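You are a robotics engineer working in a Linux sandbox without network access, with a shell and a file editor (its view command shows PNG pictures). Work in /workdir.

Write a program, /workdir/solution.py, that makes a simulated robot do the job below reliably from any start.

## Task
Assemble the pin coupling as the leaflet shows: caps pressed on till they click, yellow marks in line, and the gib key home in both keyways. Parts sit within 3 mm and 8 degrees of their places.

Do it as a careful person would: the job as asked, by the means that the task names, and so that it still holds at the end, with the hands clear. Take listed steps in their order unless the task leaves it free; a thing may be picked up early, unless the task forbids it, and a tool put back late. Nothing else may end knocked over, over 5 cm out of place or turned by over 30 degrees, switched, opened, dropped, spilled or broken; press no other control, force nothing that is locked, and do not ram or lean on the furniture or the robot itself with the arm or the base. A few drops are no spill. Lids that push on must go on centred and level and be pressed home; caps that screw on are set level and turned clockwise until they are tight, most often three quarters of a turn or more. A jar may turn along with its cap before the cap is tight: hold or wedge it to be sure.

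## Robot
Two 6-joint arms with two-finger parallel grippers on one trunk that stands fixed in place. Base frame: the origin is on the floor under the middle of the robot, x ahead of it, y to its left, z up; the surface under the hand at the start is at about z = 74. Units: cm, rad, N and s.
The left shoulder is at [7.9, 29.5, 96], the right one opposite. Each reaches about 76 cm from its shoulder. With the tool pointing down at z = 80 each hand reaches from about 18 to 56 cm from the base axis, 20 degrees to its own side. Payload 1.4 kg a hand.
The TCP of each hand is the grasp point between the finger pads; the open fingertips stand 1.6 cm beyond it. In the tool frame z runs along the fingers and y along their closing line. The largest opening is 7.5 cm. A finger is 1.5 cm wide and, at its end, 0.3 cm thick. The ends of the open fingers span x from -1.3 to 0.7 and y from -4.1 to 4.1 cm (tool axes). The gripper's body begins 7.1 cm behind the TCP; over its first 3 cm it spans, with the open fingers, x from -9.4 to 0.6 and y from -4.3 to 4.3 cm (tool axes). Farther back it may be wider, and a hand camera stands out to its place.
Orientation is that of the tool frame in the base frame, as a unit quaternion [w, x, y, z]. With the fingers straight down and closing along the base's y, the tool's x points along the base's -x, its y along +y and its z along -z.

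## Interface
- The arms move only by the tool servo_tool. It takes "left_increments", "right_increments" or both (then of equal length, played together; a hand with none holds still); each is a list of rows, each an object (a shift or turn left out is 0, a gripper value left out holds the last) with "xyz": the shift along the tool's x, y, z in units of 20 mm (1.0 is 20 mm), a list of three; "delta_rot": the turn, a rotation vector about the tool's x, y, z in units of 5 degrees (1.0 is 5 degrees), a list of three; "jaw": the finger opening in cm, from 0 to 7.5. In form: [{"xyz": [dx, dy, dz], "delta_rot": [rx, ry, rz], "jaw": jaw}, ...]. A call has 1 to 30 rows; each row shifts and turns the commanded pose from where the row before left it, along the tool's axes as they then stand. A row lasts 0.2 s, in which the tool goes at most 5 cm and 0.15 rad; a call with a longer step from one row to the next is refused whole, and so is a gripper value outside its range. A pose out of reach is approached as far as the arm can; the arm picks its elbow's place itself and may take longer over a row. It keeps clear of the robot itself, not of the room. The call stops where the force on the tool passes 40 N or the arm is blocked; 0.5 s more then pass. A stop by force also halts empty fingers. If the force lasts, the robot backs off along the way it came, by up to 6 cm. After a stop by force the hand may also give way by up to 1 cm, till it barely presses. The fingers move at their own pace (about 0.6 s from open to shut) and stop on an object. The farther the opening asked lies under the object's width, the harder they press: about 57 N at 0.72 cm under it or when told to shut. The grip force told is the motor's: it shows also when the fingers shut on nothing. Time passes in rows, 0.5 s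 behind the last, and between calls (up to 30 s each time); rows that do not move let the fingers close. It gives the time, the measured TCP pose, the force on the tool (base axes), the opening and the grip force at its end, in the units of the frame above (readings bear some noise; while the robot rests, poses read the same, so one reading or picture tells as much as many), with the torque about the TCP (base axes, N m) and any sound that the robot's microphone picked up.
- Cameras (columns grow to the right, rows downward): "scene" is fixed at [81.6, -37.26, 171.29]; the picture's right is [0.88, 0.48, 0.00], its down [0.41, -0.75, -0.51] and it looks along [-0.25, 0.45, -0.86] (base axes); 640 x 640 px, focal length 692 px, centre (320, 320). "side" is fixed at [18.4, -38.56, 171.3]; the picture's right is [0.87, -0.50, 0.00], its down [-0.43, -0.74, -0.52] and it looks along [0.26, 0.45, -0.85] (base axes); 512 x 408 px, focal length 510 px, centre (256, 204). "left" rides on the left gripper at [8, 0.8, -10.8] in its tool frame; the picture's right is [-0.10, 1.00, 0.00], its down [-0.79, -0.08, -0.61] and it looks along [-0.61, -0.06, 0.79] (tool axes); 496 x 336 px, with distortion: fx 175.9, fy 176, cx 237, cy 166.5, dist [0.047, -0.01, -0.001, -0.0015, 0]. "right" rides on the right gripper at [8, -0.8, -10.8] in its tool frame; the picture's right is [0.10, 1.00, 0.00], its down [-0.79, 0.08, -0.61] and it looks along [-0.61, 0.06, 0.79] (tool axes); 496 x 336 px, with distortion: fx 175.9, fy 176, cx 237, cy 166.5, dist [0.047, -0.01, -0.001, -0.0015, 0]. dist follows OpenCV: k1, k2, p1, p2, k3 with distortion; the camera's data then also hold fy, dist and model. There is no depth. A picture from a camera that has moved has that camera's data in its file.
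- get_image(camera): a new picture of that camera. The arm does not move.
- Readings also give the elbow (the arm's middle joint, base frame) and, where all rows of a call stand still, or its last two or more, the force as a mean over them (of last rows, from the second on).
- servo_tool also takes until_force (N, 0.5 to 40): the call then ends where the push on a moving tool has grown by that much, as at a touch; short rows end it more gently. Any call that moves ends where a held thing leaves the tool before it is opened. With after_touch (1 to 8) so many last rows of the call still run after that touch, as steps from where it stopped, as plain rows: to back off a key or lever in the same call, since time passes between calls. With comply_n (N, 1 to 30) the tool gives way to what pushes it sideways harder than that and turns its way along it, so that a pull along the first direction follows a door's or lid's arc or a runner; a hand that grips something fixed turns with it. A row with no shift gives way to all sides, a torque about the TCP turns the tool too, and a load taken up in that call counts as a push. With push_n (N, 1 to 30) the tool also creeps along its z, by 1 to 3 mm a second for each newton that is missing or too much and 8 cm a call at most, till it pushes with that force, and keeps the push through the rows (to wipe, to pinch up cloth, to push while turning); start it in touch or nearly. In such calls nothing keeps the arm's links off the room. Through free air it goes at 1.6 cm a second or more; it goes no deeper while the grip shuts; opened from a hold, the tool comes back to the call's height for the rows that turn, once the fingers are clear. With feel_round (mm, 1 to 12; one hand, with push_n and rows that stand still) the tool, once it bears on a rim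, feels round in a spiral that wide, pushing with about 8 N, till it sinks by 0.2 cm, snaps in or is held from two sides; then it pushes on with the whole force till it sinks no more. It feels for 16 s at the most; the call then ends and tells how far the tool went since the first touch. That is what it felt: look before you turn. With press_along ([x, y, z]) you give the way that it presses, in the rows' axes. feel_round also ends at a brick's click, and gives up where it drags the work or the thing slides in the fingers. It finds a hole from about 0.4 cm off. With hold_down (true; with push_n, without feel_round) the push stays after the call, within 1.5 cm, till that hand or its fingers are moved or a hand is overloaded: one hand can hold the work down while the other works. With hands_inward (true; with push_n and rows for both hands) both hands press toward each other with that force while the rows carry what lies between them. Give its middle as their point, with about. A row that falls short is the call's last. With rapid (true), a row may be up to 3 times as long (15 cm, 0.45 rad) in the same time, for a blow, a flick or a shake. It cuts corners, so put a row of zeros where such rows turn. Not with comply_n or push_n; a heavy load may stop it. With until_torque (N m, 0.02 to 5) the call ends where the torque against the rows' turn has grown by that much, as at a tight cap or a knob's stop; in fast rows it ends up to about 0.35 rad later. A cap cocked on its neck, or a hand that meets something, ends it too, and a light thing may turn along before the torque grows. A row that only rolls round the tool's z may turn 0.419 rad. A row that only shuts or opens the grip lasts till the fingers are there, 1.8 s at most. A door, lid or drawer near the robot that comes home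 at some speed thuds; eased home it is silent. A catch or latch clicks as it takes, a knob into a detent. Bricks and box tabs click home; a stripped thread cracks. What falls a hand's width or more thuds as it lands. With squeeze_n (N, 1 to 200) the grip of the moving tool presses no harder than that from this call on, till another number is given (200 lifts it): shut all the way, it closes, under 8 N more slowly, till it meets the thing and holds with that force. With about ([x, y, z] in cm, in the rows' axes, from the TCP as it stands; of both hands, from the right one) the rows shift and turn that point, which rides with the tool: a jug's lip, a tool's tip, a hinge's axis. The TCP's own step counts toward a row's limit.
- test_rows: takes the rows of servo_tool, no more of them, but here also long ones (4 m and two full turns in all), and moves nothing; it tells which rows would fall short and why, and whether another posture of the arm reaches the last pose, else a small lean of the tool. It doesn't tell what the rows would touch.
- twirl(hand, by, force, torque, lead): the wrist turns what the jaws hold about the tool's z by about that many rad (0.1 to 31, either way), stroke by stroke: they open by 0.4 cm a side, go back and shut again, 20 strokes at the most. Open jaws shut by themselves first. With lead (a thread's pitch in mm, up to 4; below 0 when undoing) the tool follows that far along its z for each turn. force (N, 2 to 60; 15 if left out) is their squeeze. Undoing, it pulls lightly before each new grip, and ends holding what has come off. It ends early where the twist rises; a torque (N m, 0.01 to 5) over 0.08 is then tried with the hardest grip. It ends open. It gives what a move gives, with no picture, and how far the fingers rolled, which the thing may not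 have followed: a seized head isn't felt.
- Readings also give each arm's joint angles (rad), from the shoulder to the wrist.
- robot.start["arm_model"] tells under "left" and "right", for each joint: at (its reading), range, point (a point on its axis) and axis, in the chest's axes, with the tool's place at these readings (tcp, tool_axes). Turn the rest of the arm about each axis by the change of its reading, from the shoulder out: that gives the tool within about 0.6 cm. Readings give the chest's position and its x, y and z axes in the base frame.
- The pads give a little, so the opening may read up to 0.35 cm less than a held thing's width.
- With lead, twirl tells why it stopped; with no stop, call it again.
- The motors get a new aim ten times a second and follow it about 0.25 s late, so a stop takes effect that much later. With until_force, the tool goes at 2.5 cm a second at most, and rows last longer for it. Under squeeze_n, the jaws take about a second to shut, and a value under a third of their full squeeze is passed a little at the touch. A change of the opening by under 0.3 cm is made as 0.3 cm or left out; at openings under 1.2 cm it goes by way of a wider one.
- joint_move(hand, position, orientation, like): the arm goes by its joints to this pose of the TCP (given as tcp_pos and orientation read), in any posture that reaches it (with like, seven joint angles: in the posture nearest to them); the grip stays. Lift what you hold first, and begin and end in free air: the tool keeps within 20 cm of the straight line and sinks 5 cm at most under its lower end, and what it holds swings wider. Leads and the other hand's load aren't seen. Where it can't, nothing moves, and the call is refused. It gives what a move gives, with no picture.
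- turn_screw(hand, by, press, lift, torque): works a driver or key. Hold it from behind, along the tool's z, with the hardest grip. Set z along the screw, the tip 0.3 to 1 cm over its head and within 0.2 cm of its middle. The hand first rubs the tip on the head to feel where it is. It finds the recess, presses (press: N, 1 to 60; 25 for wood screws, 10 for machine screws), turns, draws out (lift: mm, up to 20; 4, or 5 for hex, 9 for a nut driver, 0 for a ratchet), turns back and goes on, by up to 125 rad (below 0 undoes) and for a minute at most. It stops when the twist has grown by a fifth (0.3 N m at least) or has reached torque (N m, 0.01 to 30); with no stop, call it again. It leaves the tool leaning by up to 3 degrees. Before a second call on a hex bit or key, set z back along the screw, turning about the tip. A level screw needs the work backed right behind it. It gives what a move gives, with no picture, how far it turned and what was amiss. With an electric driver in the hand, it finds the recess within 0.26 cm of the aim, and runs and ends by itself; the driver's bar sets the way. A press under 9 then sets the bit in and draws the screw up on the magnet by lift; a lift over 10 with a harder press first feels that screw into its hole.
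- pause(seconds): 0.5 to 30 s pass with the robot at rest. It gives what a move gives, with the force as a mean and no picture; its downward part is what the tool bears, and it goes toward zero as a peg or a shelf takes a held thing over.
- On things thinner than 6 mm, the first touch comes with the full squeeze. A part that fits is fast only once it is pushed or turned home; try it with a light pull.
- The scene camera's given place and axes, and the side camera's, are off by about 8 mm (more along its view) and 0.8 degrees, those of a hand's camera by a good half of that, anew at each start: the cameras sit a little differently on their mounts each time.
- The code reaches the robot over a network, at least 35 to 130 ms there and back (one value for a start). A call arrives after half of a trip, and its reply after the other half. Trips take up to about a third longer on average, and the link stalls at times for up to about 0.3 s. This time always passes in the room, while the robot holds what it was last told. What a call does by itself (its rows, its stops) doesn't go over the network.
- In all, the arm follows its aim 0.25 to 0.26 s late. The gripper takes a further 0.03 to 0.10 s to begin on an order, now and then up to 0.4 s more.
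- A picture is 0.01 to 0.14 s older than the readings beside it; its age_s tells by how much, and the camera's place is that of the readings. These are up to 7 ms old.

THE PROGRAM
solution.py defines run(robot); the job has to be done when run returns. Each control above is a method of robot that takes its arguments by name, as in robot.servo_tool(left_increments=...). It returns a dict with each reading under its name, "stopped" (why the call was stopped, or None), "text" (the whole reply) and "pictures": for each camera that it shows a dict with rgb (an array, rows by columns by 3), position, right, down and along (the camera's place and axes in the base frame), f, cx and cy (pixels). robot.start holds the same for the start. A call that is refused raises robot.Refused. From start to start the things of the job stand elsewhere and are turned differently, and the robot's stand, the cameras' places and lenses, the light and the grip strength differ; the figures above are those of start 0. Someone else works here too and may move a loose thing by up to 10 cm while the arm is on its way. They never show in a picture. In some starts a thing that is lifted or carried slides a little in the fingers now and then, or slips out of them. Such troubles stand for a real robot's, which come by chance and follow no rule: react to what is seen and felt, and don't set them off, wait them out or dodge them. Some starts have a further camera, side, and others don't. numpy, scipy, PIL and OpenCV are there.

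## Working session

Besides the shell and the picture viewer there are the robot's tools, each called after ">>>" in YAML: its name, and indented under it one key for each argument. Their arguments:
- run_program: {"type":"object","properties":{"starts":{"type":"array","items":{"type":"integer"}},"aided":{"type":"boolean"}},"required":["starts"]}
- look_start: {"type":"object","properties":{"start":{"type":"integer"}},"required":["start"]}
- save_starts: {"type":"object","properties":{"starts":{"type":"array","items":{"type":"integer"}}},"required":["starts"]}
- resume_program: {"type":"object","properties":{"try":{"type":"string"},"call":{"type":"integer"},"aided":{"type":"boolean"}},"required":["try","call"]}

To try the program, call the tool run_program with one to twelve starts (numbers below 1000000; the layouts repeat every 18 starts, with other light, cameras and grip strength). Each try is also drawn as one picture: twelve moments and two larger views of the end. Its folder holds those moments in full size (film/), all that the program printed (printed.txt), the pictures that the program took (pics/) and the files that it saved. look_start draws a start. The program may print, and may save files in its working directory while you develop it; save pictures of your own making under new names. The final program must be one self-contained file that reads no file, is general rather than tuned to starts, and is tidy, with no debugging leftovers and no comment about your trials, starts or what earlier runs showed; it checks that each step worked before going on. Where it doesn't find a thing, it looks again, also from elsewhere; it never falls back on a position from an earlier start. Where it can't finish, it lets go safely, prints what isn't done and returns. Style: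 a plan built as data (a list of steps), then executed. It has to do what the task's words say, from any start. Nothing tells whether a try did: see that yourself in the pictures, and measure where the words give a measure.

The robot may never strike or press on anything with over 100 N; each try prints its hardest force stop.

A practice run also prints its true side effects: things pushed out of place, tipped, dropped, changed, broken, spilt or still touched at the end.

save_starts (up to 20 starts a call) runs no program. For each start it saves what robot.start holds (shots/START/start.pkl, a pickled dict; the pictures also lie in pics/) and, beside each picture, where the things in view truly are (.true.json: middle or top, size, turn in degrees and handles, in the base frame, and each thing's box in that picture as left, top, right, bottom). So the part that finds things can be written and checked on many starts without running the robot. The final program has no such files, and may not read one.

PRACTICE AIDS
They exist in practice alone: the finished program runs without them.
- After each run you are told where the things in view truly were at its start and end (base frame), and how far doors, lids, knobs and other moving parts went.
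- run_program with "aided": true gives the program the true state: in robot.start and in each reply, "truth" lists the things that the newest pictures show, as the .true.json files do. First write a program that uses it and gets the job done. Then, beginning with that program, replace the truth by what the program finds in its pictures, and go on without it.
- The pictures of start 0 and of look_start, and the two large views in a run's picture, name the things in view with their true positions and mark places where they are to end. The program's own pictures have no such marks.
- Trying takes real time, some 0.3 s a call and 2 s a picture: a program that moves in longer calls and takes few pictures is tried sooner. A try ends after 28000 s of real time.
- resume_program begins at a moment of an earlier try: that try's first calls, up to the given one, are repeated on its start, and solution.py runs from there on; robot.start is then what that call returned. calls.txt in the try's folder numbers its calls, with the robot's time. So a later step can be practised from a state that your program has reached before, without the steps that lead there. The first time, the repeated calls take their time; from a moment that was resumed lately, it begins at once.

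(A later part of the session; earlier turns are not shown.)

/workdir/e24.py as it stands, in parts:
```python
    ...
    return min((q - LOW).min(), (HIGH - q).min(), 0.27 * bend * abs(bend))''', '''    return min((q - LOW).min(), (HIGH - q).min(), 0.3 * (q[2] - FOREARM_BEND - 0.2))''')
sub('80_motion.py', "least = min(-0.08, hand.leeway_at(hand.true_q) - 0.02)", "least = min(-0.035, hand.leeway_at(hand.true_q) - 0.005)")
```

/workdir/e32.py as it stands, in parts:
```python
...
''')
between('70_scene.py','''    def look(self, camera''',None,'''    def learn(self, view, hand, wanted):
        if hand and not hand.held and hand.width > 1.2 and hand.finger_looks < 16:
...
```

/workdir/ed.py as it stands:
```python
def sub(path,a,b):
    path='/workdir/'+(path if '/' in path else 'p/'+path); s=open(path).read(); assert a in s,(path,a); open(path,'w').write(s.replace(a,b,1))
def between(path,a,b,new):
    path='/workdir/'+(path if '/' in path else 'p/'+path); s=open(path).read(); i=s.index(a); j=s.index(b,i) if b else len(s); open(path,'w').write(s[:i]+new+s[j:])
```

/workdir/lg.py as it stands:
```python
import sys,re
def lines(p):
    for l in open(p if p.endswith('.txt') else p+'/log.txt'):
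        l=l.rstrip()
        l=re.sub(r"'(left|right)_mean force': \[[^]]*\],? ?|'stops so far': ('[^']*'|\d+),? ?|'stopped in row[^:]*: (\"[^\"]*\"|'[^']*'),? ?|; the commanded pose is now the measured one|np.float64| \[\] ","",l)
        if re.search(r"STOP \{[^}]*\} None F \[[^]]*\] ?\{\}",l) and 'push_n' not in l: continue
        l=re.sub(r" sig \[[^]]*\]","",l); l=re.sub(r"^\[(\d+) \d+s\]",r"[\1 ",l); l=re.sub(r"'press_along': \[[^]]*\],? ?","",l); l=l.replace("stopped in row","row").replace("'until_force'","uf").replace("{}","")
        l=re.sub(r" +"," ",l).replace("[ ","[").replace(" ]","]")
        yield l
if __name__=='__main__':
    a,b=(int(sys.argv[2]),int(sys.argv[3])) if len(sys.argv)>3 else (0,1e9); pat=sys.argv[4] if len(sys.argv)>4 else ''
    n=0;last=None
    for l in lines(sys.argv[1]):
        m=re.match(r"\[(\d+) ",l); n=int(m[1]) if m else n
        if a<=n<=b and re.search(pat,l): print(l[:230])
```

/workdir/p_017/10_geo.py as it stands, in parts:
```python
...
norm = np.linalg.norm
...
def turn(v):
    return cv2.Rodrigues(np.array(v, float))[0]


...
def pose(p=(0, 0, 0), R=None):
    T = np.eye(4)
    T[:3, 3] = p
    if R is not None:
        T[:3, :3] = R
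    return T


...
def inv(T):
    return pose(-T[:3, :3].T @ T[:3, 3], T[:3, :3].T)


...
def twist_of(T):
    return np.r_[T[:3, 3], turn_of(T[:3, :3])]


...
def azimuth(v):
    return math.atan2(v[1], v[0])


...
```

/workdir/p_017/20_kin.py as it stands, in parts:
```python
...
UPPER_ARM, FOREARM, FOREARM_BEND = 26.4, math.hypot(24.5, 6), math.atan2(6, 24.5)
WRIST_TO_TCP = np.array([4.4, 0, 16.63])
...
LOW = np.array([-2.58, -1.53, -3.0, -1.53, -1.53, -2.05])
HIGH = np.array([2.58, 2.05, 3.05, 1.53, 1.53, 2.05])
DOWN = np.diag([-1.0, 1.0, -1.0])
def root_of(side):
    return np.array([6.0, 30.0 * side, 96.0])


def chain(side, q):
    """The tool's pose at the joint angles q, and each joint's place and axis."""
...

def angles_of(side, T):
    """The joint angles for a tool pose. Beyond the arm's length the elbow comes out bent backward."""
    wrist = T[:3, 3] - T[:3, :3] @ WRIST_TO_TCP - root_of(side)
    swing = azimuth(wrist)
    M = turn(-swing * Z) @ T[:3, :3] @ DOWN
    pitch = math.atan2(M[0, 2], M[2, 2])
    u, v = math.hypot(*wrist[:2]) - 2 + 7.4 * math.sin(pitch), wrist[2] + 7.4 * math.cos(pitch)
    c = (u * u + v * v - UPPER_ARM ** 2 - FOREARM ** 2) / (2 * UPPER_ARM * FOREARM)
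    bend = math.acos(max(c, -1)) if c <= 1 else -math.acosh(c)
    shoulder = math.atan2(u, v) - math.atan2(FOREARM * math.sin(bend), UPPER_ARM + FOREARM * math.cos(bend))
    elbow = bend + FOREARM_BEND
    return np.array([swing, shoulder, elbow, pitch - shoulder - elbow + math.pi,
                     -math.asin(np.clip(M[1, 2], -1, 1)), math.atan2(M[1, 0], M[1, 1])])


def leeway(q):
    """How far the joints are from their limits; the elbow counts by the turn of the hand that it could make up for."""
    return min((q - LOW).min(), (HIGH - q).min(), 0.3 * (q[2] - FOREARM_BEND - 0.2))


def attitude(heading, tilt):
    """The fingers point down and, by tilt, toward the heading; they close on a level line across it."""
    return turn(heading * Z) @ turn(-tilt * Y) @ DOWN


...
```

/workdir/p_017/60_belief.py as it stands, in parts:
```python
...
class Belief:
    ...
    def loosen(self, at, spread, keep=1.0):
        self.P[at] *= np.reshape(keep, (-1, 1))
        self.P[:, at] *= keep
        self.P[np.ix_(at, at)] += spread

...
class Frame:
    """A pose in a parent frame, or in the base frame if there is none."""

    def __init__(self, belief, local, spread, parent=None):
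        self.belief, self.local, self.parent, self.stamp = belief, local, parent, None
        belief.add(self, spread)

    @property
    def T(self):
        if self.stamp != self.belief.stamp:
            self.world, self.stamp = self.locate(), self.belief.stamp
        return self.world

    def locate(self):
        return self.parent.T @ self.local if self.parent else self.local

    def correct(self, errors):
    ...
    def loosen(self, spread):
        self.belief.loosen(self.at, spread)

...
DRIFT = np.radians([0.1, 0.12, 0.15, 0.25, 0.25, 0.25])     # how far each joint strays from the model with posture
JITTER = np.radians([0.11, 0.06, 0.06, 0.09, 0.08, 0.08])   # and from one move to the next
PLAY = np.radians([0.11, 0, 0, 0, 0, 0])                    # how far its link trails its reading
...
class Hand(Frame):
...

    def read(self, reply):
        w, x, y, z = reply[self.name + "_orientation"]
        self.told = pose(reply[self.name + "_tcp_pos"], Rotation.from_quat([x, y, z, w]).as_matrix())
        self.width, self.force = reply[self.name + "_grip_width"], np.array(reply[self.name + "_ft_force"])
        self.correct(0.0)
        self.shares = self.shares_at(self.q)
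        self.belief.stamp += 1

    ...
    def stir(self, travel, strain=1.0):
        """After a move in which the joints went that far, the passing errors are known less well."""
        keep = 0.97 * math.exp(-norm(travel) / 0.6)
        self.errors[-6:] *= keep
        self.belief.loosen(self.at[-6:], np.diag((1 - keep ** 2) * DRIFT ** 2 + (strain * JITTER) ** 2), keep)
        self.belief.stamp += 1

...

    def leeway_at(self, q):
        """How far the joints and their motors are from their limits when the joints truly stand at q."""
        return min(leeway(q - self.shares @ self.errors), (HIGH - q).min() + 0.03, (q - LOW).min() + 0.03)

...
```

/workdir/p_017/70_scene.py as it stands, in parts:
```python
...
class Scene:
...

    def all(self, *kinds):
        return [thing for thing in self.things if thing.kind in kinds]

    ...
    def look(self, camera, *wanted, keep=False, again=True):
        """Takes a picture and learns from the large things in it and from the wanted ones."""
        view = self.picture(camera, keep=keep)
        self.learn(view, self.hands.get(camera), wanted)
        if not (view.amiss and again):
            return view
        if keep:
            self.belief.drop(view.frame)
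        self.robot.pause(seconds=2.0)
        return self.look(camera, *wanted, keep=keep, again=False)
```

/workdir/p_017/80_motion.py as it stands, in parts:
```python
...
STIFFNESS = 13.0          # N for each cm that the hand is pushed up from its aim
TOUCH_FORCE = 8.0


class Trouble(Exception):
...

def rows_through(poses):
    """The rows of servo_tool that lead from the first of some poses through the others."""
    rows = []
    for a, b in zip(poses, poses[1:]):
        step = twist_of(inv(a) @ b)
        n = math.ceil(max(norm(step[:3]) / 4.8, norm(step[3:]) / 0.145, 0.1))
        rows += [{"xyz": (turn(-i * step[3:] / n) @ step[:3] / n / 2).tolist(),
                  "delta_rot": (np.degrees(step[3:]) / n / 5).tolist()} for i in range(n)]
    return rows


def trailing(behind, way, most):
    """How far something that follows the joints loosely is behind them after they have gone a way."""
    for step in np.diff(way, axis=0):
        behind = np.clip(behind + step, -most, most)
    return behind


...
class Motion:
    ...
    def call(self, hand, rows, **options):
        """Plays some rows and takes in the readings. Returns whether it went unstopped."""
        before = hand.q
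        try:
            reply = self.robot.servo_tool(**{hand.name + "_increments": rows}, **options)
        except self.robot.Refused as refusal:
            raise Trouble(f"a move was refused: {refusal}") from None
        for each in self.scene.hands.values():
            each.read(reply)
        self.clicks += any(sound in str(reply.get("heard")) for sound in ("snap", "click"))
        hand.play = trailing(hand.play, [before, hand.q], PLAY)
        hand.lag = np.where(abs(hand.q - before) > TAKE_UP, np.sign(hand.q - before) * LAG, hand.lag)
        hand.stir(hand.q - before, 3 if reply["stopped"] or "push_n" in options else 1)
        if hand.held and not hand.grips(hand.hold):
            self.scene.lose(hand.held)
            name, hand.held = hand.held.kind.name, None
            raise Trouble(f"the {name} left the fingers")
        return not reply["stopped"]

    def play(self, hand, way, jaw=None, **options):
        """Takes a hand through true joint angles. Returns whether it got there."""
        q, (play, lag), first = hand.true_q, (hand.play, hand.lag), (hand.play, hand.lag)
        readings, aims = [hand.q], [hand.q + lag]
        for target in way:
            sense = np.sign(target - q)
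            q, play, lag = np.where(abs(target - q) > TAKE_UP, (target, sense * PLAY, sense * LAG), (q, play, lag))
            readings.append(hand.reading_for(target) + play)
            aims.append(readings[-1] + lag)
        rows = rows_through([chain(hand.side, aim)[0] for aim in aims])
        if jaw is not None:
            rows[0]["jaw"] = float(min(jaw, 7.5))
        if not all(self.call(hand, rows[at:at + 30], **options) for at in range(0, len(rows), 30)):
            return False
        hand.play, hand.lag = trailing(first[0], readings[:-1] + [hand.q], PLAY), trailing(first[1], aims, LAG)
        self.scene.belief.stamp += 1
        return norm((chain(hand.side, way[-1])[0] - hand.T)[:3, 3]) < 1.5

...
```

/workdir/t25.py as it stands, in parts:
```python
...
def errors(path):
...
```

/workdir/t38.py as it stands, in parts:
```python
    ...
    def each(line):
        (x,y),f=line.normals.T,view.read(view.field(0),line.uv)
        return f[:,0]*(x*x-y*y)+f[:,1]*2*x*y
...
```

```bash
cd /workdir; sed -n 240,460p p/72_search.py
```

```text
            warmer = ramp(np.median(warmth) - max(np.percentile(around, 35), -0.04), 0.04, 0.13)
            fill = max(fill, warmer * ramp(share["any"] - share["grey"], 0.5, 0.1)) * ramp(3 * share["red"] + share["tan"], 0.7, 0.3)
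        edges = min(view.agreement(line, blur=0.6) / shape.contrast, 1.05)
        merit = edges + fill * (1 - view.read(self.alike(view, kind), core).mean() * ramp(edges, 0.42, 0.2)) - halo
        if kind.mark and view.sees(carry(T, [kind.mark]), blockers)[0]:
            merit += 0.5 * (view.read(view.colours["tan"], view.pixels(carry(shown, kind.mark) + np.c_[disc(0.3, 0.3), np.zeros(5)])).max() - 1)
        for z, up, holed in kind.ends:
            face = np.vstack([0.55 * unit(disc(1.5, 1)[[0, 1, 2, 3, 5, 6, 7, 8]]), disc(0.25, 0.125)]) @ np.eye(2, 3) + z * Z
            wide = up * unit(carry(inv(shown), view.eye) - z * Z)[2] * view.scale(T[:3, 3])
            if wide > 2 and view.sees(carry(T, face), blockers).all():
                ring, middle = np.split(view.read(view.tones, view.pixels(carry(shown, face)))[:, 0], [8])
                merit -= 0.55 * ramp(wide, 2, 4.5) * abs(ramp(1 - middle.min() / np.median(ring), 0.18, 0.42) - holed)
        return merit, line.share * len(core) / len(shape.core) * min(view.scale(T[:3, 3]) / 6, 2) ** 2

    def joint_merit(self, kind, T):
        """The mean merit of a pose in all pictures."""
        merits = []
        for view in self.views:
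            line = view.outline(kind.shape, T, self.blockers(view, kind, T), 2.5)
            at = view.sweep(T, line, spread_of(0.12, 0.12, 0.12, 0, 0, 0))[0] if len(line.uv) >= 8 else None
            merits.append((0.0, 0.0) if at is None else self.merit(view, kind, at))
        merits, weights = np.array(merits).T
        return merits @ weights / (weights.sum() + 0.03)

    def fitted(self, kind, T, spread, source=None):
        """The mean merit and closeness of a thing fitted near T in each picture, and its pose in the best picture with
        that picture. If T was found in one of them, the other cameras may be off from that one."""
        found = [(0.03, 0.0, 0.0, T, None)]
        for view in self.views:
            apart = 2 * spread_in(inv(T) @ source.frame.T, source.frame.doubt(view.frame)) if source else 0
            fit = view.fit(kind.shape, T, spread + apart, self.blockers(view, kind, T))
            if fit:
                merit, weight = self.merit(view, kind, fit.T, fit)
                found.append((weight, merit, view.closeness(fit.line), fit.T, view))
        weights, merits, closeness = np.array([entry[:3] for entry in found]).T
        return merits @ weights / weights.sum(), closeness @ weights / weights.sum(), *found[np.argmax(weights * merits)][3:]

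    def guesses(self, view, kind, uv, tilt, roll=0):
        """The poses of such a thing, resting at a tilt and roll, whose edges suit a spot best."""
        ranked, height = [], carry(resting(kind, np.zeros(3), 0, roll, tilt, 0), kind.shape.middle)[2]
        for ground in self.scene.grounds(view, uv, height) if kind.holds else [TABLE]:
            for yaw in range(0, 360, 10 if kind.mark else 20) if tilt % 180 or kind.mark else [0]:
                T = resting(kind, view.on_plane(uv, ground + height)[0], ground, roll, tilt, yaw)
                line = view.outline(kind.shape, T, self.blockers(view, kind, T), 3.0)
                if len(line.uv) >= 6:
                    T, score = view.sweep(T, line, level_spread(T, 0.25 * kind.shape.radius + 0.2, 0))
                    ranked.append((score * line.share ** 0.3, T))
        fits = [view.fit(kind.shape, T, level_spread(T, 0.4, 6), self.blockers(view, kind, T))
                for _, T in sorted(ranked, key=first)[-8 if kind.mark else -3:]]
        rated = [(self.merit(view, kind, fit.T, fit)[0], fit.T) for fit in fits if fit and self.can_rest(kind, fit.T)]
        return [T for merit, T in rated if merit > max([DOUBTFUL_MERIT] + [other - 0.2 for other, _ in rated])]

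    def standing(self, view, kind, uv):
        """The upright pose for a spot that all pictures bear out best: their merit, the kind, the pose and the picture."""
        return max([(self.fitted(kind, T, SNUG, view)[0], kind, T, view) for T in self.guesses(view, kind, uv, 0)],
                   key=first, default=NOTHING)

    def anyhow(self, view, kind, uv, rivals):
        """A list of the same for a part that may also lie or lean, with some rival poses and their pictures."""
        rays = {ground: np.array([view.on_plane(uv + disc(2, 2), ground + height) for height in (0.2, 0.5, 0.9, 1.4)])
                for ground in self.scene.grounds(view, uv, 0.6)}
        volumes = [Volume(self, kind, ray.mean((0, 1)), ground) for ground, ray in rays.items() if np.max(self.votes(kind, ray)) > LEAST_FILL]

        def fill(T):
            return max(volume.fill(carry(T, [kind.shape.middle]), T[None, :3, :3])[0] for volume in volumes)

        poses = [T for volume in volumes for T in volume.poses() if self.can_rest(kind, T) and fill(T) > LEAST_FILL]
        if not poses:
            return []
        fullest = max(poses, key=fill)
        middle, sources = carry(fullest, kind.shape.middle), sorted(self.views, key=lambda other: -self.merit(other, kind, fullest)[1])[:3]
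        poses = [(T, sources[0]) for T in poses] + [(T, source) for source, tilt, roll in product(sources, kind.rests, kind.rolls) if tilt
                                                    for T in self.guesses(source, kind, source.pixels(middle), tilt, roll)]
        poses = rivals + [entry for entry in poses if fill(entry[0]) > fill(fullest) - 0.2]
        merits, closeness = np.array([self.fitted(kind, T, SNUG, source)[:2] for T, source in poses]).T
        merits += CLOSE_WORTH * closeness + [min(fill(T) - fill(fullest), 0) - rarity(kind, T) for T, _ in poses]
        return [(merit - CLOSE_WORTH * closeness[merits.argmax()], kind, *entry) for merit, entry in zip(merits, poses)]

    def centred(self, kind, point):
        """The middle of what shows a kind's colour round a point."""
        offsets = disc(2.4, 0.2) @ np.eye(2, 3)
        weights = (np.maximum(self.votes(kind, point + offsets[None])[0], 0) + 1e-3) * np.exp(-(offsets ** 2).sum(1) / 3)
        return point + weights @ offsets / weights.sum()

    def explain(self, view, uv, kinds):
        """Adds the thing that accounts best for a spot, if one does, and returns it. Unless that is sure, more is tried."""
        uprights = [kind for kind in kinds if 0 in kind.rests]
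        best = merit, kind, T, _ = max([NOTHING] + [self.standing(view, kind, uv) for kind in uprights], key=first)
        if DOUBTFUL_MERIT < merit < SURE_MERIT:
            for other in sorted((other for other in self.views if other is not view), key=lambda other: self.merit(other, kind, T)[1])[-2:]:
                best = max([best] + [self.standing(other, each, other.pixels(carry(T, kind.shape.middle))) for each in uprights], key=first)
        unsure = best[0] < SURE_MERIT or best[1] is CENTRING or self.scene.upset
        found = [entry for kind in kinds if unsure and not kind.mark for entry in self.anyhow(view, kind, uv, [best[2:]] * (kind is best[1]))]
        merit, kind, T, view = max(found + [best] * all(entry[1] is not best[1] for entry in found), key=first)
        denied = kind and any(norm(carry(T, kind.shape.middle) - point) < 1.5 for point in self.scene.empty)
        if kind and merit > (FAIR_MERIT if denied else LEAST_MERIT if is_upright(T) else DOUBTFUL_MERIT):
            thing = self.admit(kind, T, level_spread(T, 1.5, 6, *(() if lies_flat(kind, T) else (7, 0.25))), merit, view)
            thing.checked = not self.scene.upset and all(entry[2][2, 2] > 0.99 for entry in found if entry[0] > merit - 0.2)
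            return thing
        return None

    def admit(self, kind, T, spread, merit, source=None):
        """Adds a thing. One that lies is held to where it was found, since its highlights would draw a loose fit aside."""
        thing = self.scene.add(kind, T, spread)
        thing.merit = merit
        if not is_upright(T):
            found = level_spread(T, 1 / source.scale(thing.middle), 3, 2, 0.12)
            self.scene.belief.absorb(thing.rates_from(source.frame), np.linalg.inv(found), np.zeros(6))
        for view in sorted(self.views, key=lambda other: other is not source):
            self.scene.sight(view, thing, level_spread(T, 0.1, 6) if view is source else None)
        return thing

    def find(self, kinds, thinnest, thickest, colour="any"):
        """Looks for some kinds of things on the table or, by their colour, also on other things."""
        for view in self.views if self.scene.lacks(kinds) else ():
            def covers():
                return [thing for thing in self.scene.things if colour in ("any", *thing.kind.shows)]

            for uv, half in list(self.spots(view, colour, covers(), thinnest, thickest)):
                if self.scene.lacks(kinds) and view.read(self.cover(view, covers(), True), uv + disc(4, 1)).mean() < 0.8:
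                    patch = uv + disc(math.ceil(half * view.scale(view.on_plane(uv, TABLE)[0])), 1)
                    self.explain(view, uv, [kind for kind in kinds if view.read(view.colours[kind.colour], patch).mean() > 0.25])

    def find_table(self):
        """Finds the table's ends, and the leaflet as the place of its size where no picture shows the table."""
        bare = np.zeros(GRID.shape[:2], np.float32)
        for view in self.views:
            uv = view.pixels(GRID)
            bare = np.maximum(bare, view.shows(uv) * (1 - view.read(view.colours["any"], uv)))
        top = cv2.morphologyEx(np.uint8(bare > 0.8), cv2.MORPH_OPEN, np.ones((3, 3))) > 0
        wide = GRID[0, top.sum(0) > 12, 1]
        self.scene.ends, self.scene.bare = (wide.min() + 1, wide.max() - 1), GRID[bare > 0.8]
        self.scene.edge = cv2.convexHull(np.float32(GRID[top][:, :2]))
        match, T = best_match(-bare, (6, 6, 21.2), (4.5, 7.5, 24), range(-99, 100, 3))
        if match > 0.5:
            self.admit(LEAFLET, T, level_spread(T, 1.5, 2), SURE_MERIT)

    def wood_map(self):
        """For each point of the GRID, how surely the pictures show unknown wood just over it, from -1 to 1."""
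        votes, weights = 0.0, 1.0
        for view in self.views:
            uv = view.pixels(GRID + 1.1 * Z)
            free = view.shows(uv) * (1 - view.read(self.cover(view, self.scene.things, True), uv))
            weight = free * (view.f[0] / norm(GRID - view.eye, axis=-1)) ** 2
            votes, weights = votes + weight * (2 * view.read(view.colours["tan"], uv) - 1), weights + weight
        return (votes / weights).astype(np.float32)

    def find_racks(self):
        """Finds where the missing racks stand, and then which is which."""
        kinds, places = self.scene.lacks(RACKS), []
        for rack in self.scene.all(*kinds):
            self.scene.forget(rack)
        plan = self.wood_map()
        for _ in kinds:
            match, T = best_match(plan, (0, 9.5, 2.4), (0, 12.5, 4.0), range(0, 180, 3))
            plan[(abs(carry(inv(T), GRID)[..., :2]) < (10.5, 3.2)).all(-1)] = 0
            places += [T] * bool(match > 0.6)
        fits = [{kind: max((self.fitted(kind, T @ V, level_spread(T, 0.6, 3)) for V in (pose(), spun(math.pi))), key=first) for kind in kinds}
                for T in places]
        order = max(permutations(kinds, len(places)), key=lambda order: sum(fit[kind][0] for fit, kind in zip(fits, order)))
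        for fit, kind in zip(fits, order):
            merit, _, T, view = fit[kind]
            if merit > GOOD_MERIT:
                self.admit(kind, T, level_spread(T, 0.6, 2), merit, view)

    def best_of(self, kind, places):
        return max([(self.joint_merit(kind, place.T), place) for place in places], key=first, default=(0.0, None))

    def find_at(self, kind, choices):
        """Looks for parts of a kind, for one in each of some lists of places."""
        for merit, place in sorted((self.best_of(kind, places) for places in choices), key=first, reverse=True):
            spread = (0.25, 12, 2 + deg(place.lean) / 6, 0.03) if kind is KEY else (0.25, 3, 0.15, 0.03)
            if merit > DOUBTFUL_MERIT and self.scene.lacks([kind]):
                merit, _, T, view = self.fitted(kind, place.T, level_spread(place.T, *spread))
                if merit > GOOD_MERIT:
                    thing = self.admit(kind, T, level_spread(T, *spread), merit, view)
                    thing.depth, thing.checked = place.depth, True

    def find_in_racks(self, kind):
        sockets = [socket for socket in sockets_for(self.scene, kind) if not socket.lean or self.joint_merit(kind, socket.T) > 0.35]
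        turns = TURNS[::4] if kind.keyed else [0]
        self.find_at(kind, [[place for angle in turns for place in socket.turned(angle).leanings()] for socket in sockets])

    def worth(self):
        """The mean merit in the pictures of the thing in question, and how much that counts."""
        thing = self.thing
        merits, weights = np.array([self.merit(view, thing.kind, thing.T, view.seen.get(thing)) for view in self.views]).T
        return merits @ weights / (weights.sum() + 1e-6), weights.sum()

    def review(self, things):
        """Forgets those of some things that the pictures show not to be there."""
        for thing in things:
            merit, weight = Search(self.scene, self.views, thing).worth()
            if weight > 0.3 and merit < POOR_MERIT:
                self.scene.forget(thing)
            elif weight > 0.3:
                thing.merit = merit

    def find_all(self):
        self.review([thing for thing in self.scene.things if thing.state == "loose" or thing.kind in RACKS])
        for kind, seat in self.scene.begun:
            if self.scene.lacks([kind]) and not set(self.scene.near(carry(seat.T, kind.shape.middle), 2.5)) & set(self.scene.all(kind)):
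                self.find_at(kind, [[seat] + seat.heights()])
        self.find([BASE, UPPER], 2, 9)
        if not self.scene.all(LEAFLET):
            self.find_table()
        self.find_racks()
        for kind in self.scene.lacks(PARTS):
            self.find_in_racks(kind)
        self.find([SHAFT, CENTRING, PIN, BUFFER, CAP, *self.scene.lacks([WASHER, KEY])], 0.2, 2)
        for kind in PARTS[1:]:
            self.find([kind], 0.25, 2, kind.colour)
        self.review([thing for thing in self.scene.things if thing.state == "loose" and not thing.is_sure])
        self.scene.weed()
```

```bash
cd /workdir; cat t113.py; python3 -W ignore t113.py 2>&1 | head -70; cat runs/018_start129/calls.txt | tail -50 | cut -c1-160
```

```text
"real pose in the probe's pictures"
from off import *
from scipy.optimize import minimize
SN={s['n']:s for s in snaps('runs/017_start129')}; ref=SN[738]; h0=ref['hands']['left']; mount=inv(h0['T'])@ref['T']; side=1
things=[(KINDS[t['kind']].shape,t['T']) for t in ref['things'] if t['kind'] in('lower half','leaflet','shaft','pin rack','washer rack','key rack')]
data=pickle.load(open(sys.argv[1]+'/probe.pkl','rb')); part=int(sys.argv[2]); half=(len(data)+1)//2
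off=h0['true_q']-h0['q']
for tag,r,p in data[part*half:(part+1)*half]:
    w,x,y,z=r['left_orientation']; told=pose(r['left_tcp_pos'],Rotation.from_quat([x,y,z,w]).as_matrix())
    q=angles_of(side,shifted(told,h0['errors'][:3]))+off; H=chain(side,q)[0]
    v=view_of({**ref,'picture':p,'T':H@mount})
    wr=chain(side,q)[1][3]; out=unit((wr-root_of(side))*(1,1,0)); ax=np.cross(Z,out)
    def tool(x): return pose(x[0]*out+x[1]*Z+x[3]*ax)@pose(wr)@pose(R=turn(rad(x[2])*ax+rad(x[4])*Z))@pose(-wr)@H
    L=[(sh,T,v.outline(sh,T,v.before(sh,T,[x for x in things if x[1] is not T]),3)) for sh,T in things]
    P=np.vstack([carry(T,l.points) for sh,T,l in L]); N=np.vstack([l.normals for _,_,l in L]); Wt=np.concatenate([l.weights/np.sqrt(max(len(l.uv),20)) for _,_,l in L])
    line=Outline(P,None,N,Wt,1)
    def score(x,blur):
        v.frame.T=tool(x)@mount; return v.support(line,v.pixels(P),blur)@Wt
    G=[np.r_[a,b-.45*c,c,0,0] for a in np.arange(-3,3.1,.75) for b in np.arange(-2,2.1,.4) for c in np.arange(-14,14.1,.7)]
    sc=np.array([score(x,2.0) for x in G]); best=None
    for i in np.argsort(-sc)[:5]:
        x=G[i]
        for blur in (2.0,1.0,0): o=minimize(lambda x:-score(x,blur),x,method='Nelder-Mead',options=dict(initial_simplex=x+np.vstack([np.zeros(5),np.diag([.4,.3,.7,.3,.7])]),maxfev=250)); x=o.x
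        if not best or o.fun<best.fun: best=o
    T=tool(best.x); j=np.array(r['left_joint angles'])[[1,3,4]]
    print('%-12s'%tag,r['clock'],'sc %2.0f'%-best.fun,'told',told[:3,3],'real-mine',(T-H)[:3,3].round(1),'pitch %.1f'%best.x[2],'read',j,'real-read',angles_of(side,T)[1:4]-j,'mine-read',q[1:4]-j,flush=True)
Traceback (most recent call last):
  File "/workdir/t113.py", line 6, in <module>
    data=pickle.load(open(sys.argv[1]+'/probe.pkl','rb')); part=int(sys.argv[2]); half=(len(data)+1)//2
                          ~~~~~~~~^^^
IndexError: list index out of range
757 862.1 s pause
758 862.1 s get_image
759 864.7 s pause
760 864.7 s get_image
761 871.3 s pause
762 871.3 s get_image
763 872.7 s servo_tool
764 872.7 s get_image
765 873.8 s pause
766 873.8 s get_image
767 875.4 s pause
768 875.4 s get_image
769 878.0 s pause
770 878.0 s get_image
771 884.6 s pause
772 884.6 s get_image
773 891.2 s servo_tool
774 891.2 s get_image
775 892.8 s pause
776 892.9 s get_image
777 899.4 s pause
778 899.5 s get_image
779 906.0 s servo_tool
780 906.1 s get_image
781 907.6 s pause
782 907.7 s get_image
783 914.2 s pause
784 914.3 s get_image
785 915.6 s servo_tool
786 915.7 s get_image
787 917.2 s pause
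788 917.3 s get_image
789 919.8 s pause
790 919.9 s get_image
791 926.4 s pause
792 926.5 s get_image
793 927.9 s servo_tool
794 927.9 s get_image
795 929.0 s pause
796 929.0 s get_image
797 930.6 s pause
798 930.6 s get_image
799 933.1 s pause
800 933.2 s get_image
801 939.8 s pause
802 939.8 s get_image
803 941.1 s servo_tool
804 941.2 s get_image
805 943.8 s pause
806 943.8 s get_image
```

```bash
cd /workdir; (timeout 500 python3 -W ignore t113.py runs/018_start129 0 > v/p0.txt 2>&1 &) ; timeout 500 python3 -W ignore t113.py runs/018_start129 1 > v/p1.txt 2>&1; sleep 5; cat v/p0.txt v/p1.txt | cut -c1-230
```

```text
first        844.9 sc 21 told [69.12 15.73 81.65] real-mine [-0.1  0.3  0. ] pitch 0.7 read [1.21 0.72 0.47] real-read [-0.11  0.2  -0.14] mine-read [-0.11  0.21 -0.16]
A fast 0     846.1 sc 15 told [68.52 16.14 81.63] real-mine [ 2.  -0.3  3. ] pitch -3.1 read [1.39 0.33 0.78] real-read [-0.14  0.19 -0.17] mine-read [-0.22  0.43 -0.27]
A fast 0.5   847.2 sc 14 told [68.71 16.15 82.01] real-mine [ 2.4 -0.4  5.5] pitch -8.0 read [1.39 0.32 0.78] real-read [-0.27  0.38 -0.32] mine-read [-0.22  0.42 -0.27]
A fast 1     848.8 sc 25 told [68.71 16.14 81.94] real-mine [-1.2  0.3 -0.2] pitch 0.7 read [1.39 0.33 0.78] real-read [-0.29  0.57 -0.33] mine-read [-0.22  0.42 -0.27]
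A fast 2     851.4 sc 25 told [68.67 16.16 81.89] real-mine [-1.3  0.3 -0.2] pitch 0.7 read [1.39 0.33 0.78] real-read [-0.29  0.57 -0.33] mine-read [-0.21  0.42 -0.27]
A fast 6     858.0 sc 25 told [68.67 16.16 81.93] real-mine [-1.2  0.3 -0.3] pitch 0.7 read [1.39 0.33 0.78] real-read [-0.28  0.56 -0.33] mine-read [-0.21  0.42 -0.27]
B fast 0     859.4 sc 23 told [61.6  16.11 90.56] real-mine [-4.8  1.3 -4.7] pitch 6.6 read [0.93 0.81 0.84] real-read [-0.19  0.47 -0.23] mine-read [-0.1   0.16 -0.13]
B fast 0.5   860.5 sc 23 told [61.41 16.13 90.08] real-mine [-5.3  2.2 -5.2] pitch 11.5 read [0.94 0.82 0.84] real-read [-0.13  0.37 -0.1 ] mine-read [-0.1   0.17 -0.13]
B fast 1     862.1 sc 28 told [61.2  16.21 89.88] real-mine [-0.6  0.2 -0.9] pitch 1.9 read [0.94 0.83 0.85] real-read [-0.09  0.17 -0.11] mine-read [-0.09  0.16 -0.13]
B fast 2     864.7 sc 26 told [61.31 16.16 90.08] real-mine [0.1 0.1 0. ] pitch 0.5 read [0.94 0.82 0.85] real-read [-0.08  0.13 -0.1 ] mine-read [-0.1   0.16 -0.13]
B fast 6     871.3 sc 26 told [61.33 16.15 90.1 ] real-mine [-0.1  1.   0.8] pitch 1.4 read [0.94 0.82 0.85] real-read [-0.09  0.1  -0.05] mine-read [-0.1   0.16 -0.13]
A from B 0   872.7 sc 19 told [68.17 16.43 81.77] real-mine [ 1.3 -0.1  2.4] pitch -2.4 read [1.31 0.48 0.71] real-read [-0.15  0.21 -0.17] mine-read [-0.17  0.32 -0.22]
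A from B 0.5 873.8 sc 24 told [68.38 16.37 82.  ] real-mine [-0.   0.1  0.7] pitch -0.7 read [1.31 0.48 0.7 ] real-read [-0.19  0.35 -0.23] mine-read [-0.16  0.32 -0.22]
A from B 1   875.4 sc 25 told [68.29 16.38 81.84] real-mine [-0.7  0.3 -0.1] pitch 0.6 read [1.31 0.48 0.7 ] real-read [-0.21  0.4  -0.25] mine-read [-0.16  0.32 -0.22]
A from B 2   878.0 sc 25 told [68.29 16.38 81.85] real-mine [-0.8  0.3 -0.1] pitch 0.5 read [1.31 0.48 0.7 ] real-read [-0.21  0.4  -0.25] mine-read [-0.16  0.32 -0.22]
A from B 6   884.6 sc 25 told [68.29 16.38 81.88] real-mine [-0.7  0.2 -0.2] pitch 0.4 read [1.31 0.49 0.7 ] real-read [-0.2   0.4  -0.26] mine-read [-0.16  0.31 -0.21]
B slow 0     891.2 sc 28 told [61.33 16.39 89.74] real-mine [ 0.2  0.2 -0. ] pitch 0.8 read [0.95 0.8  0.86] real-read [-0.07  0.12 -0.09] mine-read [-0.1   0.17 -0.13]
B slow 1     892.8 sc 27 told [61.33 16.38 89.77] real-mine [ 0.1  0.2 -0. ] pitch 0.8 read [0.95 0.8  0.86] real-read [-0.08  0.13 -0.1 ] mine-read [-0.1   0.17 -0.14]
B slow 6     899.4 sc 27 told [61.32 16.39 89.86] real-mine [ 0.1  0.2 -0. ] pitch 0.8 read [0.95 0.81 0.86] real-read [-0.08  0.13 -0.1 ] mine-read [-0.1   0.17 -0.13]
A slow 0     906.0 sc 18 told [68.26 16.18 81.6 ] real-mine [ 0.9 -0.1  2.9] pitch -3.9 read [1.36 0.38 0.76] real-read [-0.26  0.42 -0.3 ] mine-read [-0.2   0.38 -0.25]
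A slow 1     907.6 sc 24 told [68.53 16.13 82.01] real-mine [-1.3  0.2 -0.2] pitch 0.5 read [1.36 0.38 0.75] real-read [-0.27  0.54 -0.33] mine-read [-0.19  0.38 -0.25]
A slow 6     914.2 sc 24 told [68.53 16.14 82.04] real-mine [-1.3  0.2 -0.3] pitch 0.6 read [1.36 0.38 0.75] real-read [-0.27  0.53 -0.32] mine-read [-0.2   0.38 -0.25]
C 0          915.6 sc 25 told [68.85 16.3  84.84] real-mine [-1.1  0.2 -1.1] pitch 2.8 read [1.35 0.31 0.81] real-read [-0.23  0.47 -0.26] mine-read [-0.22  0.43 -0.28]
C 1          917.2 sc 27 told [68.76 16.32 84.88] real-mine [-0.6  0.2 -0.1] pitch 0.5 read [1.35 0.3  0.82] real-read [-0.26  0.51 -0.3 ] mine-read [-0.23  0.44 -0.28]
C 2          919.8 sc 27 told [68.77 16.33 84.88] real-mine [-0.6  0.2 -0. ] pitch 0.3 read [1.35 0.3  0.82] real-read [-0.26  0.51 -0.31] mine-read [-0.23  0.44 -0.28]
C 6          926.4 sc 27 told [68.77 16.33 84.87] real-mine [-0.6  0.2 -0. ] pitch 0.4 read [1.35 0.3  0.82] real-read [-0.27  0.51 -0.31] mine-read [-0.23  0.45 -0.28]
D from C 0   927.9 sc 24 told [63.63 17.98 88.35] real-mine [-4.8  0.9 -4.1] pitch 5.6 read [0.92 0.97 0.62] real-read [-0.18  0.43 -0.22] mine-read [-0.09  0.15 -0.13]
D from C 0.5 929.0 sc 23 told [63.3  18.09 87.94] real-mine [-4.3  0.9 -5.3] pitch 10.0 read [0.93 0.96 0.64] real-read [-0.08  0.28 -0.09] mine-read [-0.09  0.15 -0.12]
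D from C 1   930.6 sc 28 told [63.21 18.1  87.89] real-mine [0.2 0.2 0. ] pitch 0.7 read [0.93 0.96 0.64] real-read [-0.07  0.11 -0.09] mine-read [-0.09  0.15 -0.13]
D from C 2   933.1 sc 27 told [63.36 18.07 88.09] real-mine [0.  0.2 0.1] pitch 0.2 read [0.93 0.96 0.64] real-read [-0.09  0.14 -0.12] mine-read [-0.09  0.15 -0.12]
D from C 6   939.8 sc 27 told [63.38 18.07 88.09] real-mine [0.  0.2 0.1] pitch 0.2 read [0.93 0.96 0.64] real-read [-0.09  0.14 -0.12] mine-read [-0.09  0.15 -0.12]
B from D 0   941.1 sc 29 told [60.84 16.29 89.71] real-mine [0.1 0.1 0.2] pitch 0.7 read [0.96 0.79 0.89] real-read [-0.08  0.12 -0.09] mine-read [-0.1   0.17 -0.13]
B from D 2   943.8 sc 29 told [60.84 16.27 89.73] real-mine [0.1 0.1 0.2] pitch 0.8 read [0.96 0.79 0.89] real-read [-0.07  0.12 -0.09] mine-read [-0.1   0.17 -0.14]
```

```bash
cd /workdir; grep -n "leeway(" p/*.py dev/*.py t10.py t76.py | grep -v leeway_at; cat ed.py; cat dev/log.py | head -80
```

```text
p/20_kin.py:46:def leeway(q):
p/60_belief.py:193:        return min(leeway(q - self.shares @ self.errors), (HIGH - q).min() + 0.03, (q - LOW).min() + 0.03)
def sub(path,a,b):
    path='/workdir/'+(path if '/' in path else 'p/'+path); s=open(path).read(); assert a in s,(path,a); open(path,'w').write(s.replace(a,b,1))
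def between(path,a,b,new):
    path='/workdir/'+(path if '/' in path else 'p/'+path); s=open(path).read(); i=s.index(a); j=s.index(b,i) if b else len(s); open(path,'w').write(s[:i]+new+s[j:])
LOG = open("log.txt", "a") if "OFFLINE" not in globals() else sys.stdout
DEV = {}
def log(*a):
    r = DEV["robot"]
    print(f"[{r.n} {r.clock:.0f}s]", *a, file=LOG, flush=True)
def _wrap(cls, name, before=None, after=None):
    f = getattr(cls, name)
    def g(self, *a, **k):
        if before: before(self, *a, **k)
        r = f(self, *a, **k)
        if after: after(self, r, *a, **k)
        return r
    setattr(cls, name, g)
def _sig(t, o): return np.sqrt(np.diag(t.doubt(o)))[:3] * 10
def _st(T): return f"tilt {deg(tilt_of(T)):.0f} head {deg(wrap(azimuth(T[:3, 1]) - math.pi / 2)):.0f}"
_wrap(Worker, "grasp", before=lambda s, t, st: log("PICK", t.kind.name, t.T[:3, 3], "lying" * (not is_upright(t.T)), st.hand.name, _st(st.tool(t.T)), "open", round(st.opening, 2), "cost", round(st.cost, 1)),
      after=lambda s, r, t, st: log(" picked w", st.hand.width, "grip err mm/deg", twist_of(inv(st.grip.local) @ t.local) * ([10] * 3 + [57.3] * 3)))
_wrap(Worker, "put", before=lambda s, h, seat: log("PUT", h.held.kind.name, seat.T[:3, 3], seat.rims, seat.parent and seat.parent.kind.name))
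_wrap(Worker, "judge", after=lambda s, r, se, t, p: log(" judge", round(r, 2), [round(float(Search(s.scene, [v], t).worth()[0]), 2) for v in se], "at", offset(t, p) * 10, "lean", round(deg(angle_between(t.T[:3, 2], Z)))))
_wrap(Worker, "insert", after=lambda s, r, h, *a, **k: log(" insert ->", r, k))
_wrap(Worker, "press_again", before=lambda s, t, seat: log("AGAIN", t.kind.name, offset(t, seat) * 10))
_wrap(Lookout, "confirm", after=lambda s, v, h, t, *a: log("  confirm", t.T[:3, 3], "rate/sur", t in v.seen and (round(float(v.seen[t].rate), 2), round(float(v.seen[t].surprise), 1)), "sig", _sig(t, h)))
_wrap(Lookout, "find_keyway", after=lambda s, r, t: log(" KEYWAY", round(deg(azimuth(t.T[:3, 1])), 1), "base", round(deg(azimuth(s.scene.all(BASE)[0].T[:3, 1])), 1)))
def _obs(s, views, h, seat, t):
    o = inv(seat.T) @ t.T
    log("  obs off", seat.T[:3, :3] @ o[:3, 3] * 10, "lean", round(deg(angle_between(o[:3, 2], Z)), 1), ("yaw %.1f" % deg(azimuth(o[:3, 0]))) * t.kind.keyed, "sig", _sig(t, seat.parent),
        " | ".join(" ".join(f"{x.kind.name[:3]}:{f.rate:.2f}/{f.surprise:.0f}" for x, f in v.seen.items() if x in (t, seat.parent) or x.kind is BASE) for v in views))
_wrap(Worker, "observe", after=_obs)
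def _call(s, _, h, rows, **k):
    r = DEV["robot"].last
    extra = [l for l in r["text"].split("\n") if not l.split(":")[0].strip() in r and l.strip() and "joints allow" not in l]
    new = {k: v for k, v in r.items() if k not in DEV["robot"].start and k != "stopped" and "allow" not in k and "mean" not in k and "so far" not in k}
    if r["stopped"] or extra or new or "push_n" in k: log("   STOP", k, str(r["stopped"])[:260].replace("the force on the tool changed by as much as was asked; the commanded pose now lies on the row's line, as far along as the tool got", "force"), "F", h.force - h.idle, [e[:200] for e in extra[:4] if e != r["stopped"]], new)
_wrap(Motion, "call", after=_call)
_wrap(Lookout, "watch", after=lambda s, r, h, T, *a: log("  watch from", s.motion.other(h).camera.T[:3, 3] - T[:3, 3], h.name, _st(T)))
def _things(s, r, *a, **k): log("SEARCHED", [(t.kind.name[:6], t.T[:2, 3].round().astype(int).tolist(), round(float(t.merit), 1)) for t in s.scene.things if t.state != "seated"])
_wrap(Lookout, "search", after=_things)
def _found(s, t, v, uv, kinds):
    if len(s.views) <= 3 and s.scene.all(LEAFLET) or t and not t.checked:
        log(" FOUND" if len(s.views) > 3 else " INSPECTED", t and (t.kind.name, t.middle, "axis", t.T[:3, 2], round(float(t.merit), 2), [round(float(v.seen[t].rate), 2) if t in v.seen else None for v in s.views[:3]]))
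_wrap(Search, "explain", after=_found)
_wrap(Scene, "forget", before=lambda s, t: log("   forget", t.kind.name, t.T[:3, 3]))
_wrap(Scene, "mind_slide", after=lambda s, r, v, h: r and log("   SLIP", h.held.kind.name, "own" * (v.frame is h.camera)))
import builtins
def print(*a, **k):
    if not k and a and isinstance(a[0], Exception) and not isinstance(a[0], (Trouble, GiveUp)): log("   ERROR", traceback.format_exc())
    builtins.print(*a, **k)
_init = Trouble.__init__
Trouble.__init__ = lambda s, *a: (_init(s, *a), log("   TROUBLE", *a))[0]
if "STEPS" in globals(): PLAN = PLAN[:STEPS]
_SHARED = {f"{k.name}{i}": x for k in FIXTURES + PARTS + (LEAFLET,) for i, x in enumerate((k, *k.holds))}
_SHARED.update({c.__name__: c for c in (Worker, Scene, Motion, Lookout, Belief, Frame, Thing, Hand, Seat)})
def save_state(worker, done, path):
    p = pickle.Pickler(open(path, "wb")); ids = {id(v): k for k, v in _SHARED.items()}; ids[id(DEV["robot"])] = "robot"
    p.persistent_id = lambda o: ids.get(id(o)); p.dump((worker, done))
def load_state(f):
    p = pickle.Unpickler(f); p.persistent_load = lambda k: DEV["robot"] if k == "robot" else _SHARED[k]
    return p.load()
_carry = carry_out
def carry_out(worker, step, done):
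    if step.name in done: return
    log("STEP", step.name)
    try:
        if "OFFLINE" not in globals(): save_state(worker, done, f"state_{DEV['robot'].n}_{step.name.replace(' ', '')}.pkl")
    except Exception as e: log("NOSTATE", repr(e))
    _carry(worker, step, done)
_run = run
def run(robot):
    DEV["robot"] = robot = Recorder(robot) if "OFFLINE" not in globals() else robot
    try:
        if "STATE" in globals():
            import base64, io, zlib
            worker, done = load_state(io.BytesIO(zlib.decompress(base64.b64decode(STATE))))
            try:
                for step in PLAN: carry_out(worker, step, done)
            finally: worker.stand_down()
        else: _run(robot)
    except Exception as e:
        if type(e).__name__ == "End": raise
        log(traceback.format_exc()); print("EXC", repr(e))
```

```bash
cd /workdir; python3 -W ignore t97.py key 017_start135 2>&1 | cut -c1-200 | uniq | head -70; python3 -W ignore lg.py runs/017_start135 0 34 2>&1 | cut -c1-200 | uniq | head -70
```

```text
017_start135 
[28 FOUND ('gib key', array([77.77, 26.97, 74.7]), 'axis', array([1. , -0.05, -0.]), 1.56, [None, None, None])
[28 forget washer [44.25 1.11 79.2]
[28 forget washer [44.12 0.82 79.2]
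[28 forget washer [46.37 4.2 79.2]
[28 SEARCHED [('lower ', [51, 5], 1.6), ('upper ', [51, -15], 1.8), ('leafle', [72, 5], 1.7), ('pin ra', [38, 32], 1.8), ('washer', [47, 24], 1.8), ('key ra', [58, 36], 1.8), ('washer', [49, 17], 1.5)
[28 STEP centring piece
[28 PICK centring piece [65.75 40.02 73.98] left tilt 33 head 15 open 4.6 cost 1.0
[30 forget centring piece [65.74 40.02 73.98]
[30 TROUBLE the centring piece isn't where it was
```

```bash
cd /workdir; cat > e35.py <<'E'
from ed import *
between('20_kin.py','def angles_of','    shoulder = ','''def bend_for(u, v):
    """The elbow's bend that takes the wrist that far out and up from the shoulder; below 0 beyond the arm's length."""
    c = (u * u + v * v - UPPER_ARM ** 2 - FOREARM ** 2) / (2 * UPPER_ARM * FOREARM)
    return math.acos(max(c, -1)) if c <= 1 else -math.acosh(c)


def angles_of(side, T):
    """The joint angles for a tool pose."""
    wrist = T[:3, 3] - T[:3, :3] @ WRIST_TO_TCP - root_of(side)
    swing = azimuth(wrist)
    M = turn(-swing * Z) @ T[:3, :3] @ DOWN
    pitch = math.atan2(M[0, 2], M[2, 2])
    u, v = math.hypot(*wrist[:2]) - 2 + 7.4 * math.sin(pitch), wrist[2] + 7.4 * math.cos(pitch)
    bend = bend_for(u, v)
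''')
between('20_kin.py','def leeway(q)','def attitude','')
between('60_belief.py','    def leeway_at','    @property\n    def shape','''    def bends(self, q):
        """The elbow's bend when the motors stand at q: as it is, and as the robot reckons it from the pose that it tells."""
        (x, y, z), bend = self.errors[:3], q[2] - FOREARM_BEND
        out = UPPER_ARM * math.sin(q[1]) + FOREARM * math.sin(q[1] + bend) - x * math.cos(q[0]) - y * math.sin(q[0])
        return bend, bend_for(out, UPPER_ARM * math.cos(q[1]) + FOREARM * math.cos(q[1] + bend) - z)

    def leeway_at(self, q):
        """How far the joints and their motors are from their limits when the joints truly stand at q.
        The elbow counts by the turn of the hand that it could make up for."""
        motors = q - self.shares @ self.errors
        return min((np.minimum(motors, q + 0.03) - LOW).min(), (HIGH - np.maximum(motors, q - 0.03)).min(), 0.3 * (min(self.bends(motors)) - 0.2))

''')
between('80_motion.py','def rows_through','def trailing','''def rows_through(hand, aims):
    """The rows of servo_tool that lead from the first of some joint angles through the others."""
    rows, stations = [], [(chain(hand.side, q)[0], np.subtract(*np.maximum(hand.bends(q), 0))) for q in aims]
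    for (a, was), (b, then) in zip(stations, stations[1:]):
        step = twist_of(inv(a) @ b)
        n = math.ceil(max(norm(step[:3]) / 4.8, norm(step[3:]) / 0.145, abs(then - was) / ELBOW_PACE, 0.1))
        rows += [{"xyz": (turn(-i * step[3:] / n) @ step[:3] / n / 2).tolist(),
                  "delta_rot": (np.degrees(step[3:]) / n / 5).tolist()} for i in range(n)]
    return rows


''')
sub('80_motion.py','rows_through([chain(hand.side, aim)[0] for aim in aims])','rows_through(hand, aims)')
sub('80_motion.py','TOUCH_FORCE = 8.0\n','TOUCH_FORCE = 8.0\nELBOW_PACE = 0.012        # rad a row: a nearly straight arm swerves if its true and its reckoned bend part faster\n')
sub('60_belief.py','''        self.belief.loosen(self.at[-6:], np.diag((1 - keep ** 2) * DRIFT ** 2 + (strain * JITTER) ** 2), keep)
''','''        stretch = STRETCH * np.subtract(*self.bends(self.q)) ** 2
        drift = np.diag(DRIFT ** 2) + np.outer(stretch, stretch)
        self.belief.loosen(self.at[-6:], (1 - keep ** 2) * drift + np.diag(strain * JITTER) ** 2, keep)
''')
sub('60_belief.py','JITTER = ','STRETCH = np.array([0, -0.4, 0.8, -0.4, 0, 0])              # and more where the true and the reckoned bend differ\nJITTER = ')
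sub('70_scene.py','''        self.robot.pause(seconds=2.0)
''','''        self.read(self.robot.pause(seconds=2.0))
''')
sub('70_scene.py','''    def all(self, *kinds):''','''    def read(self, reply):
        for hand in self.hands.values():
            hand.read(reply)

    def all(self, *kinds):''')
sub('80_motion.py','''        for each in self.scene.hands.values():
            each.read(reply)
''','''        self.scene.read(reply)
''')
E
python3 e35.py; grep -n "rows_through" *.py dev/*.py | grep -v "^e[0-9]" | grep -v solution | head; python3 -W ignore lg.py runs/017_start135 0 2000 'PICK gib|FOUND|INSPECTED|SEARCHED|TROUBLE|STEP gib|forget (gib|key)' 2>&1 | cut -c1-420 | uniq | head -70
```

```text
[28 FOUND ('gib key', array([77.77, 26.97, 74.7]), 'axis', array([1. , -0.05, -0.]), 1.56, [None, None, None])
[28 SEARCHED [('lower ', [51, 5], 1.6), ('upper ', [51, -15], 1.8), ('leafle', [72, 5], 1.7), ('pin ra', [38, 32], 1.8), ('washer', [47, 24], 1.8), ('key ra', [58, 36], 1.8), ('washer', [49, 17], 1.5), ('washer', [48, 22], 1.3), (
[30 TROUBLE the centring piece isn't where it was
[37 FOUND ('centring piece', array([72.11, 40.34, 75.06]), 'axis', array([-0., -0., 1.]), 1.69, [0.7, 0.25, 0.67])
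[37 FOUND ('shaft', array([94.72, 26.12, 75.]), 'axis', array([0.25, 0.97, 0.]), 1.02, [None, None, 0.53])
[37 FOUND ('washer', array([47.01, 4.98, 79.4]), 'axis', array([-0., 0., 1.]), 1.01, [None, None, None])
[37 FOUND ('gib key', array([87.8 , 26.03, 74.3]), 'axis', array([-1. , 0.05, -0.]), 1.12, [None, None, 0.43])
[37 SEARCHED [('lower ', [51, 5], 1.6), ('upper ', [51, -15], 1.8), ('leafle', [72, 5], 1.7), ('pin ra', [38, 32], 1.9), ('washer', [47, 24], 2.0), ('key ra', [58, 36], 1.8), ('washer', [49, 17], 1.3), ('washer', [48, 22], 1.3), (
[41 INSPECTED ('centring piece', array([71.99, 40.31, 75.1]), 'axis', array([-0., -0., 1.]), 1.78, [0.75, 0.71])
[213 INSPECTED None
[712 TROUBLE the cap hasn't stayed in its place
[723 FOUND ('cap', array([48.28, 5.01, 80.01]), 'axis', array([1., -0., 0.]), 1.42, [0.39, 0.47, 0.49])
[723 SEARCHED [('lower ', [51, 4], 1.6), ('upper ', [51, -15], 1.8), ('leafle', [72, 5], 1.7), ('pin ra', [38, 32], 1.9), ('washer', [47, 24], 2.0), ('key ra', [58, 36], 1.9), ('shaft', [43, 11], 1.6), ('gib ke', [76, 27], 1.5), (
[729 INSPECTED ('cap', array([48.26, 5.01, 80.01]), 'axis', array([1. , -0.03, -0.]), 1.69, [0.88, 0.73, 0.41])
[753 INSPECTED ('cap', array([31.95, -16.03, 74.81]), 'axis', array([0.51, -0.86, 0.]), 1.61, [0.86, 0.79, 0.78])
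[781 INSPECTED ('cap', array([32.1 , -0.31, 74.56]), 'axis', array([-0., -0., 1.]), 1.49, [0.91, 0.89, 0.93])
[895 STEP gib key
[895 forget gib key [89.74 25.55 74.3]
[923 SEARCHED [('lower ', [51, 4], 1.6), ('leafle', [72, 5], 1.7), ('pin ra', [38, 32], 1.9), ('washer', [47, 24], 2.0), ('key ra', [58, 36], 1.9), ('gib ke', [76, 27], 1.6)]
[951 forget gib key [75.87 26.98 74.3]
[951 FOUND ('gib key', array([76.28, 26.15, 74.7]), 'axis', array([-1. , 0.03, -0.]), 0.93, [None, None, None])
[951 SEARCHED [('lower ', [51, 4], 1.6), ('leafle', [72, 5], 1.7), ('pin ra', [38, 32], 1.9), ('washer', [47, 24], 2.0), ('key ra', [58, 36], 1.8), ('gib ke', [78, 26], 1.1)]
[953 forget gib key [78.23 26.09 74.3]
[953 INSPECTED ('gib key', array([74.82, 26.38, 75.19]), 'axis', array([-0.88, 0.04, 0.48]), 0.98, [None])
[953 PICK gib key [76.55 26.7 74.26] lying left tilt 51 head -3 open 2.8 cost 3.3
[964 TROUBLE the fingers missed the gib key
[966 forget gib key [76.84 25.81 74.43]
[966 INSPECTED ('gib key', array([77.72, 25.76, 74.3]), 'axis', array([1. , -0.09, -0.]), 1.03, [0.38])
[994 SEARCHED [('lower ', [51, 4], 1.6), ('leafle', [72, 5], 1.7), ('pin ra', [38, 32], 2.0), ('washer', [47, 24], 2.0), ('key ra', [58, 36], 1.8), ('gib ke', [76, 26], 1.5)]
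```

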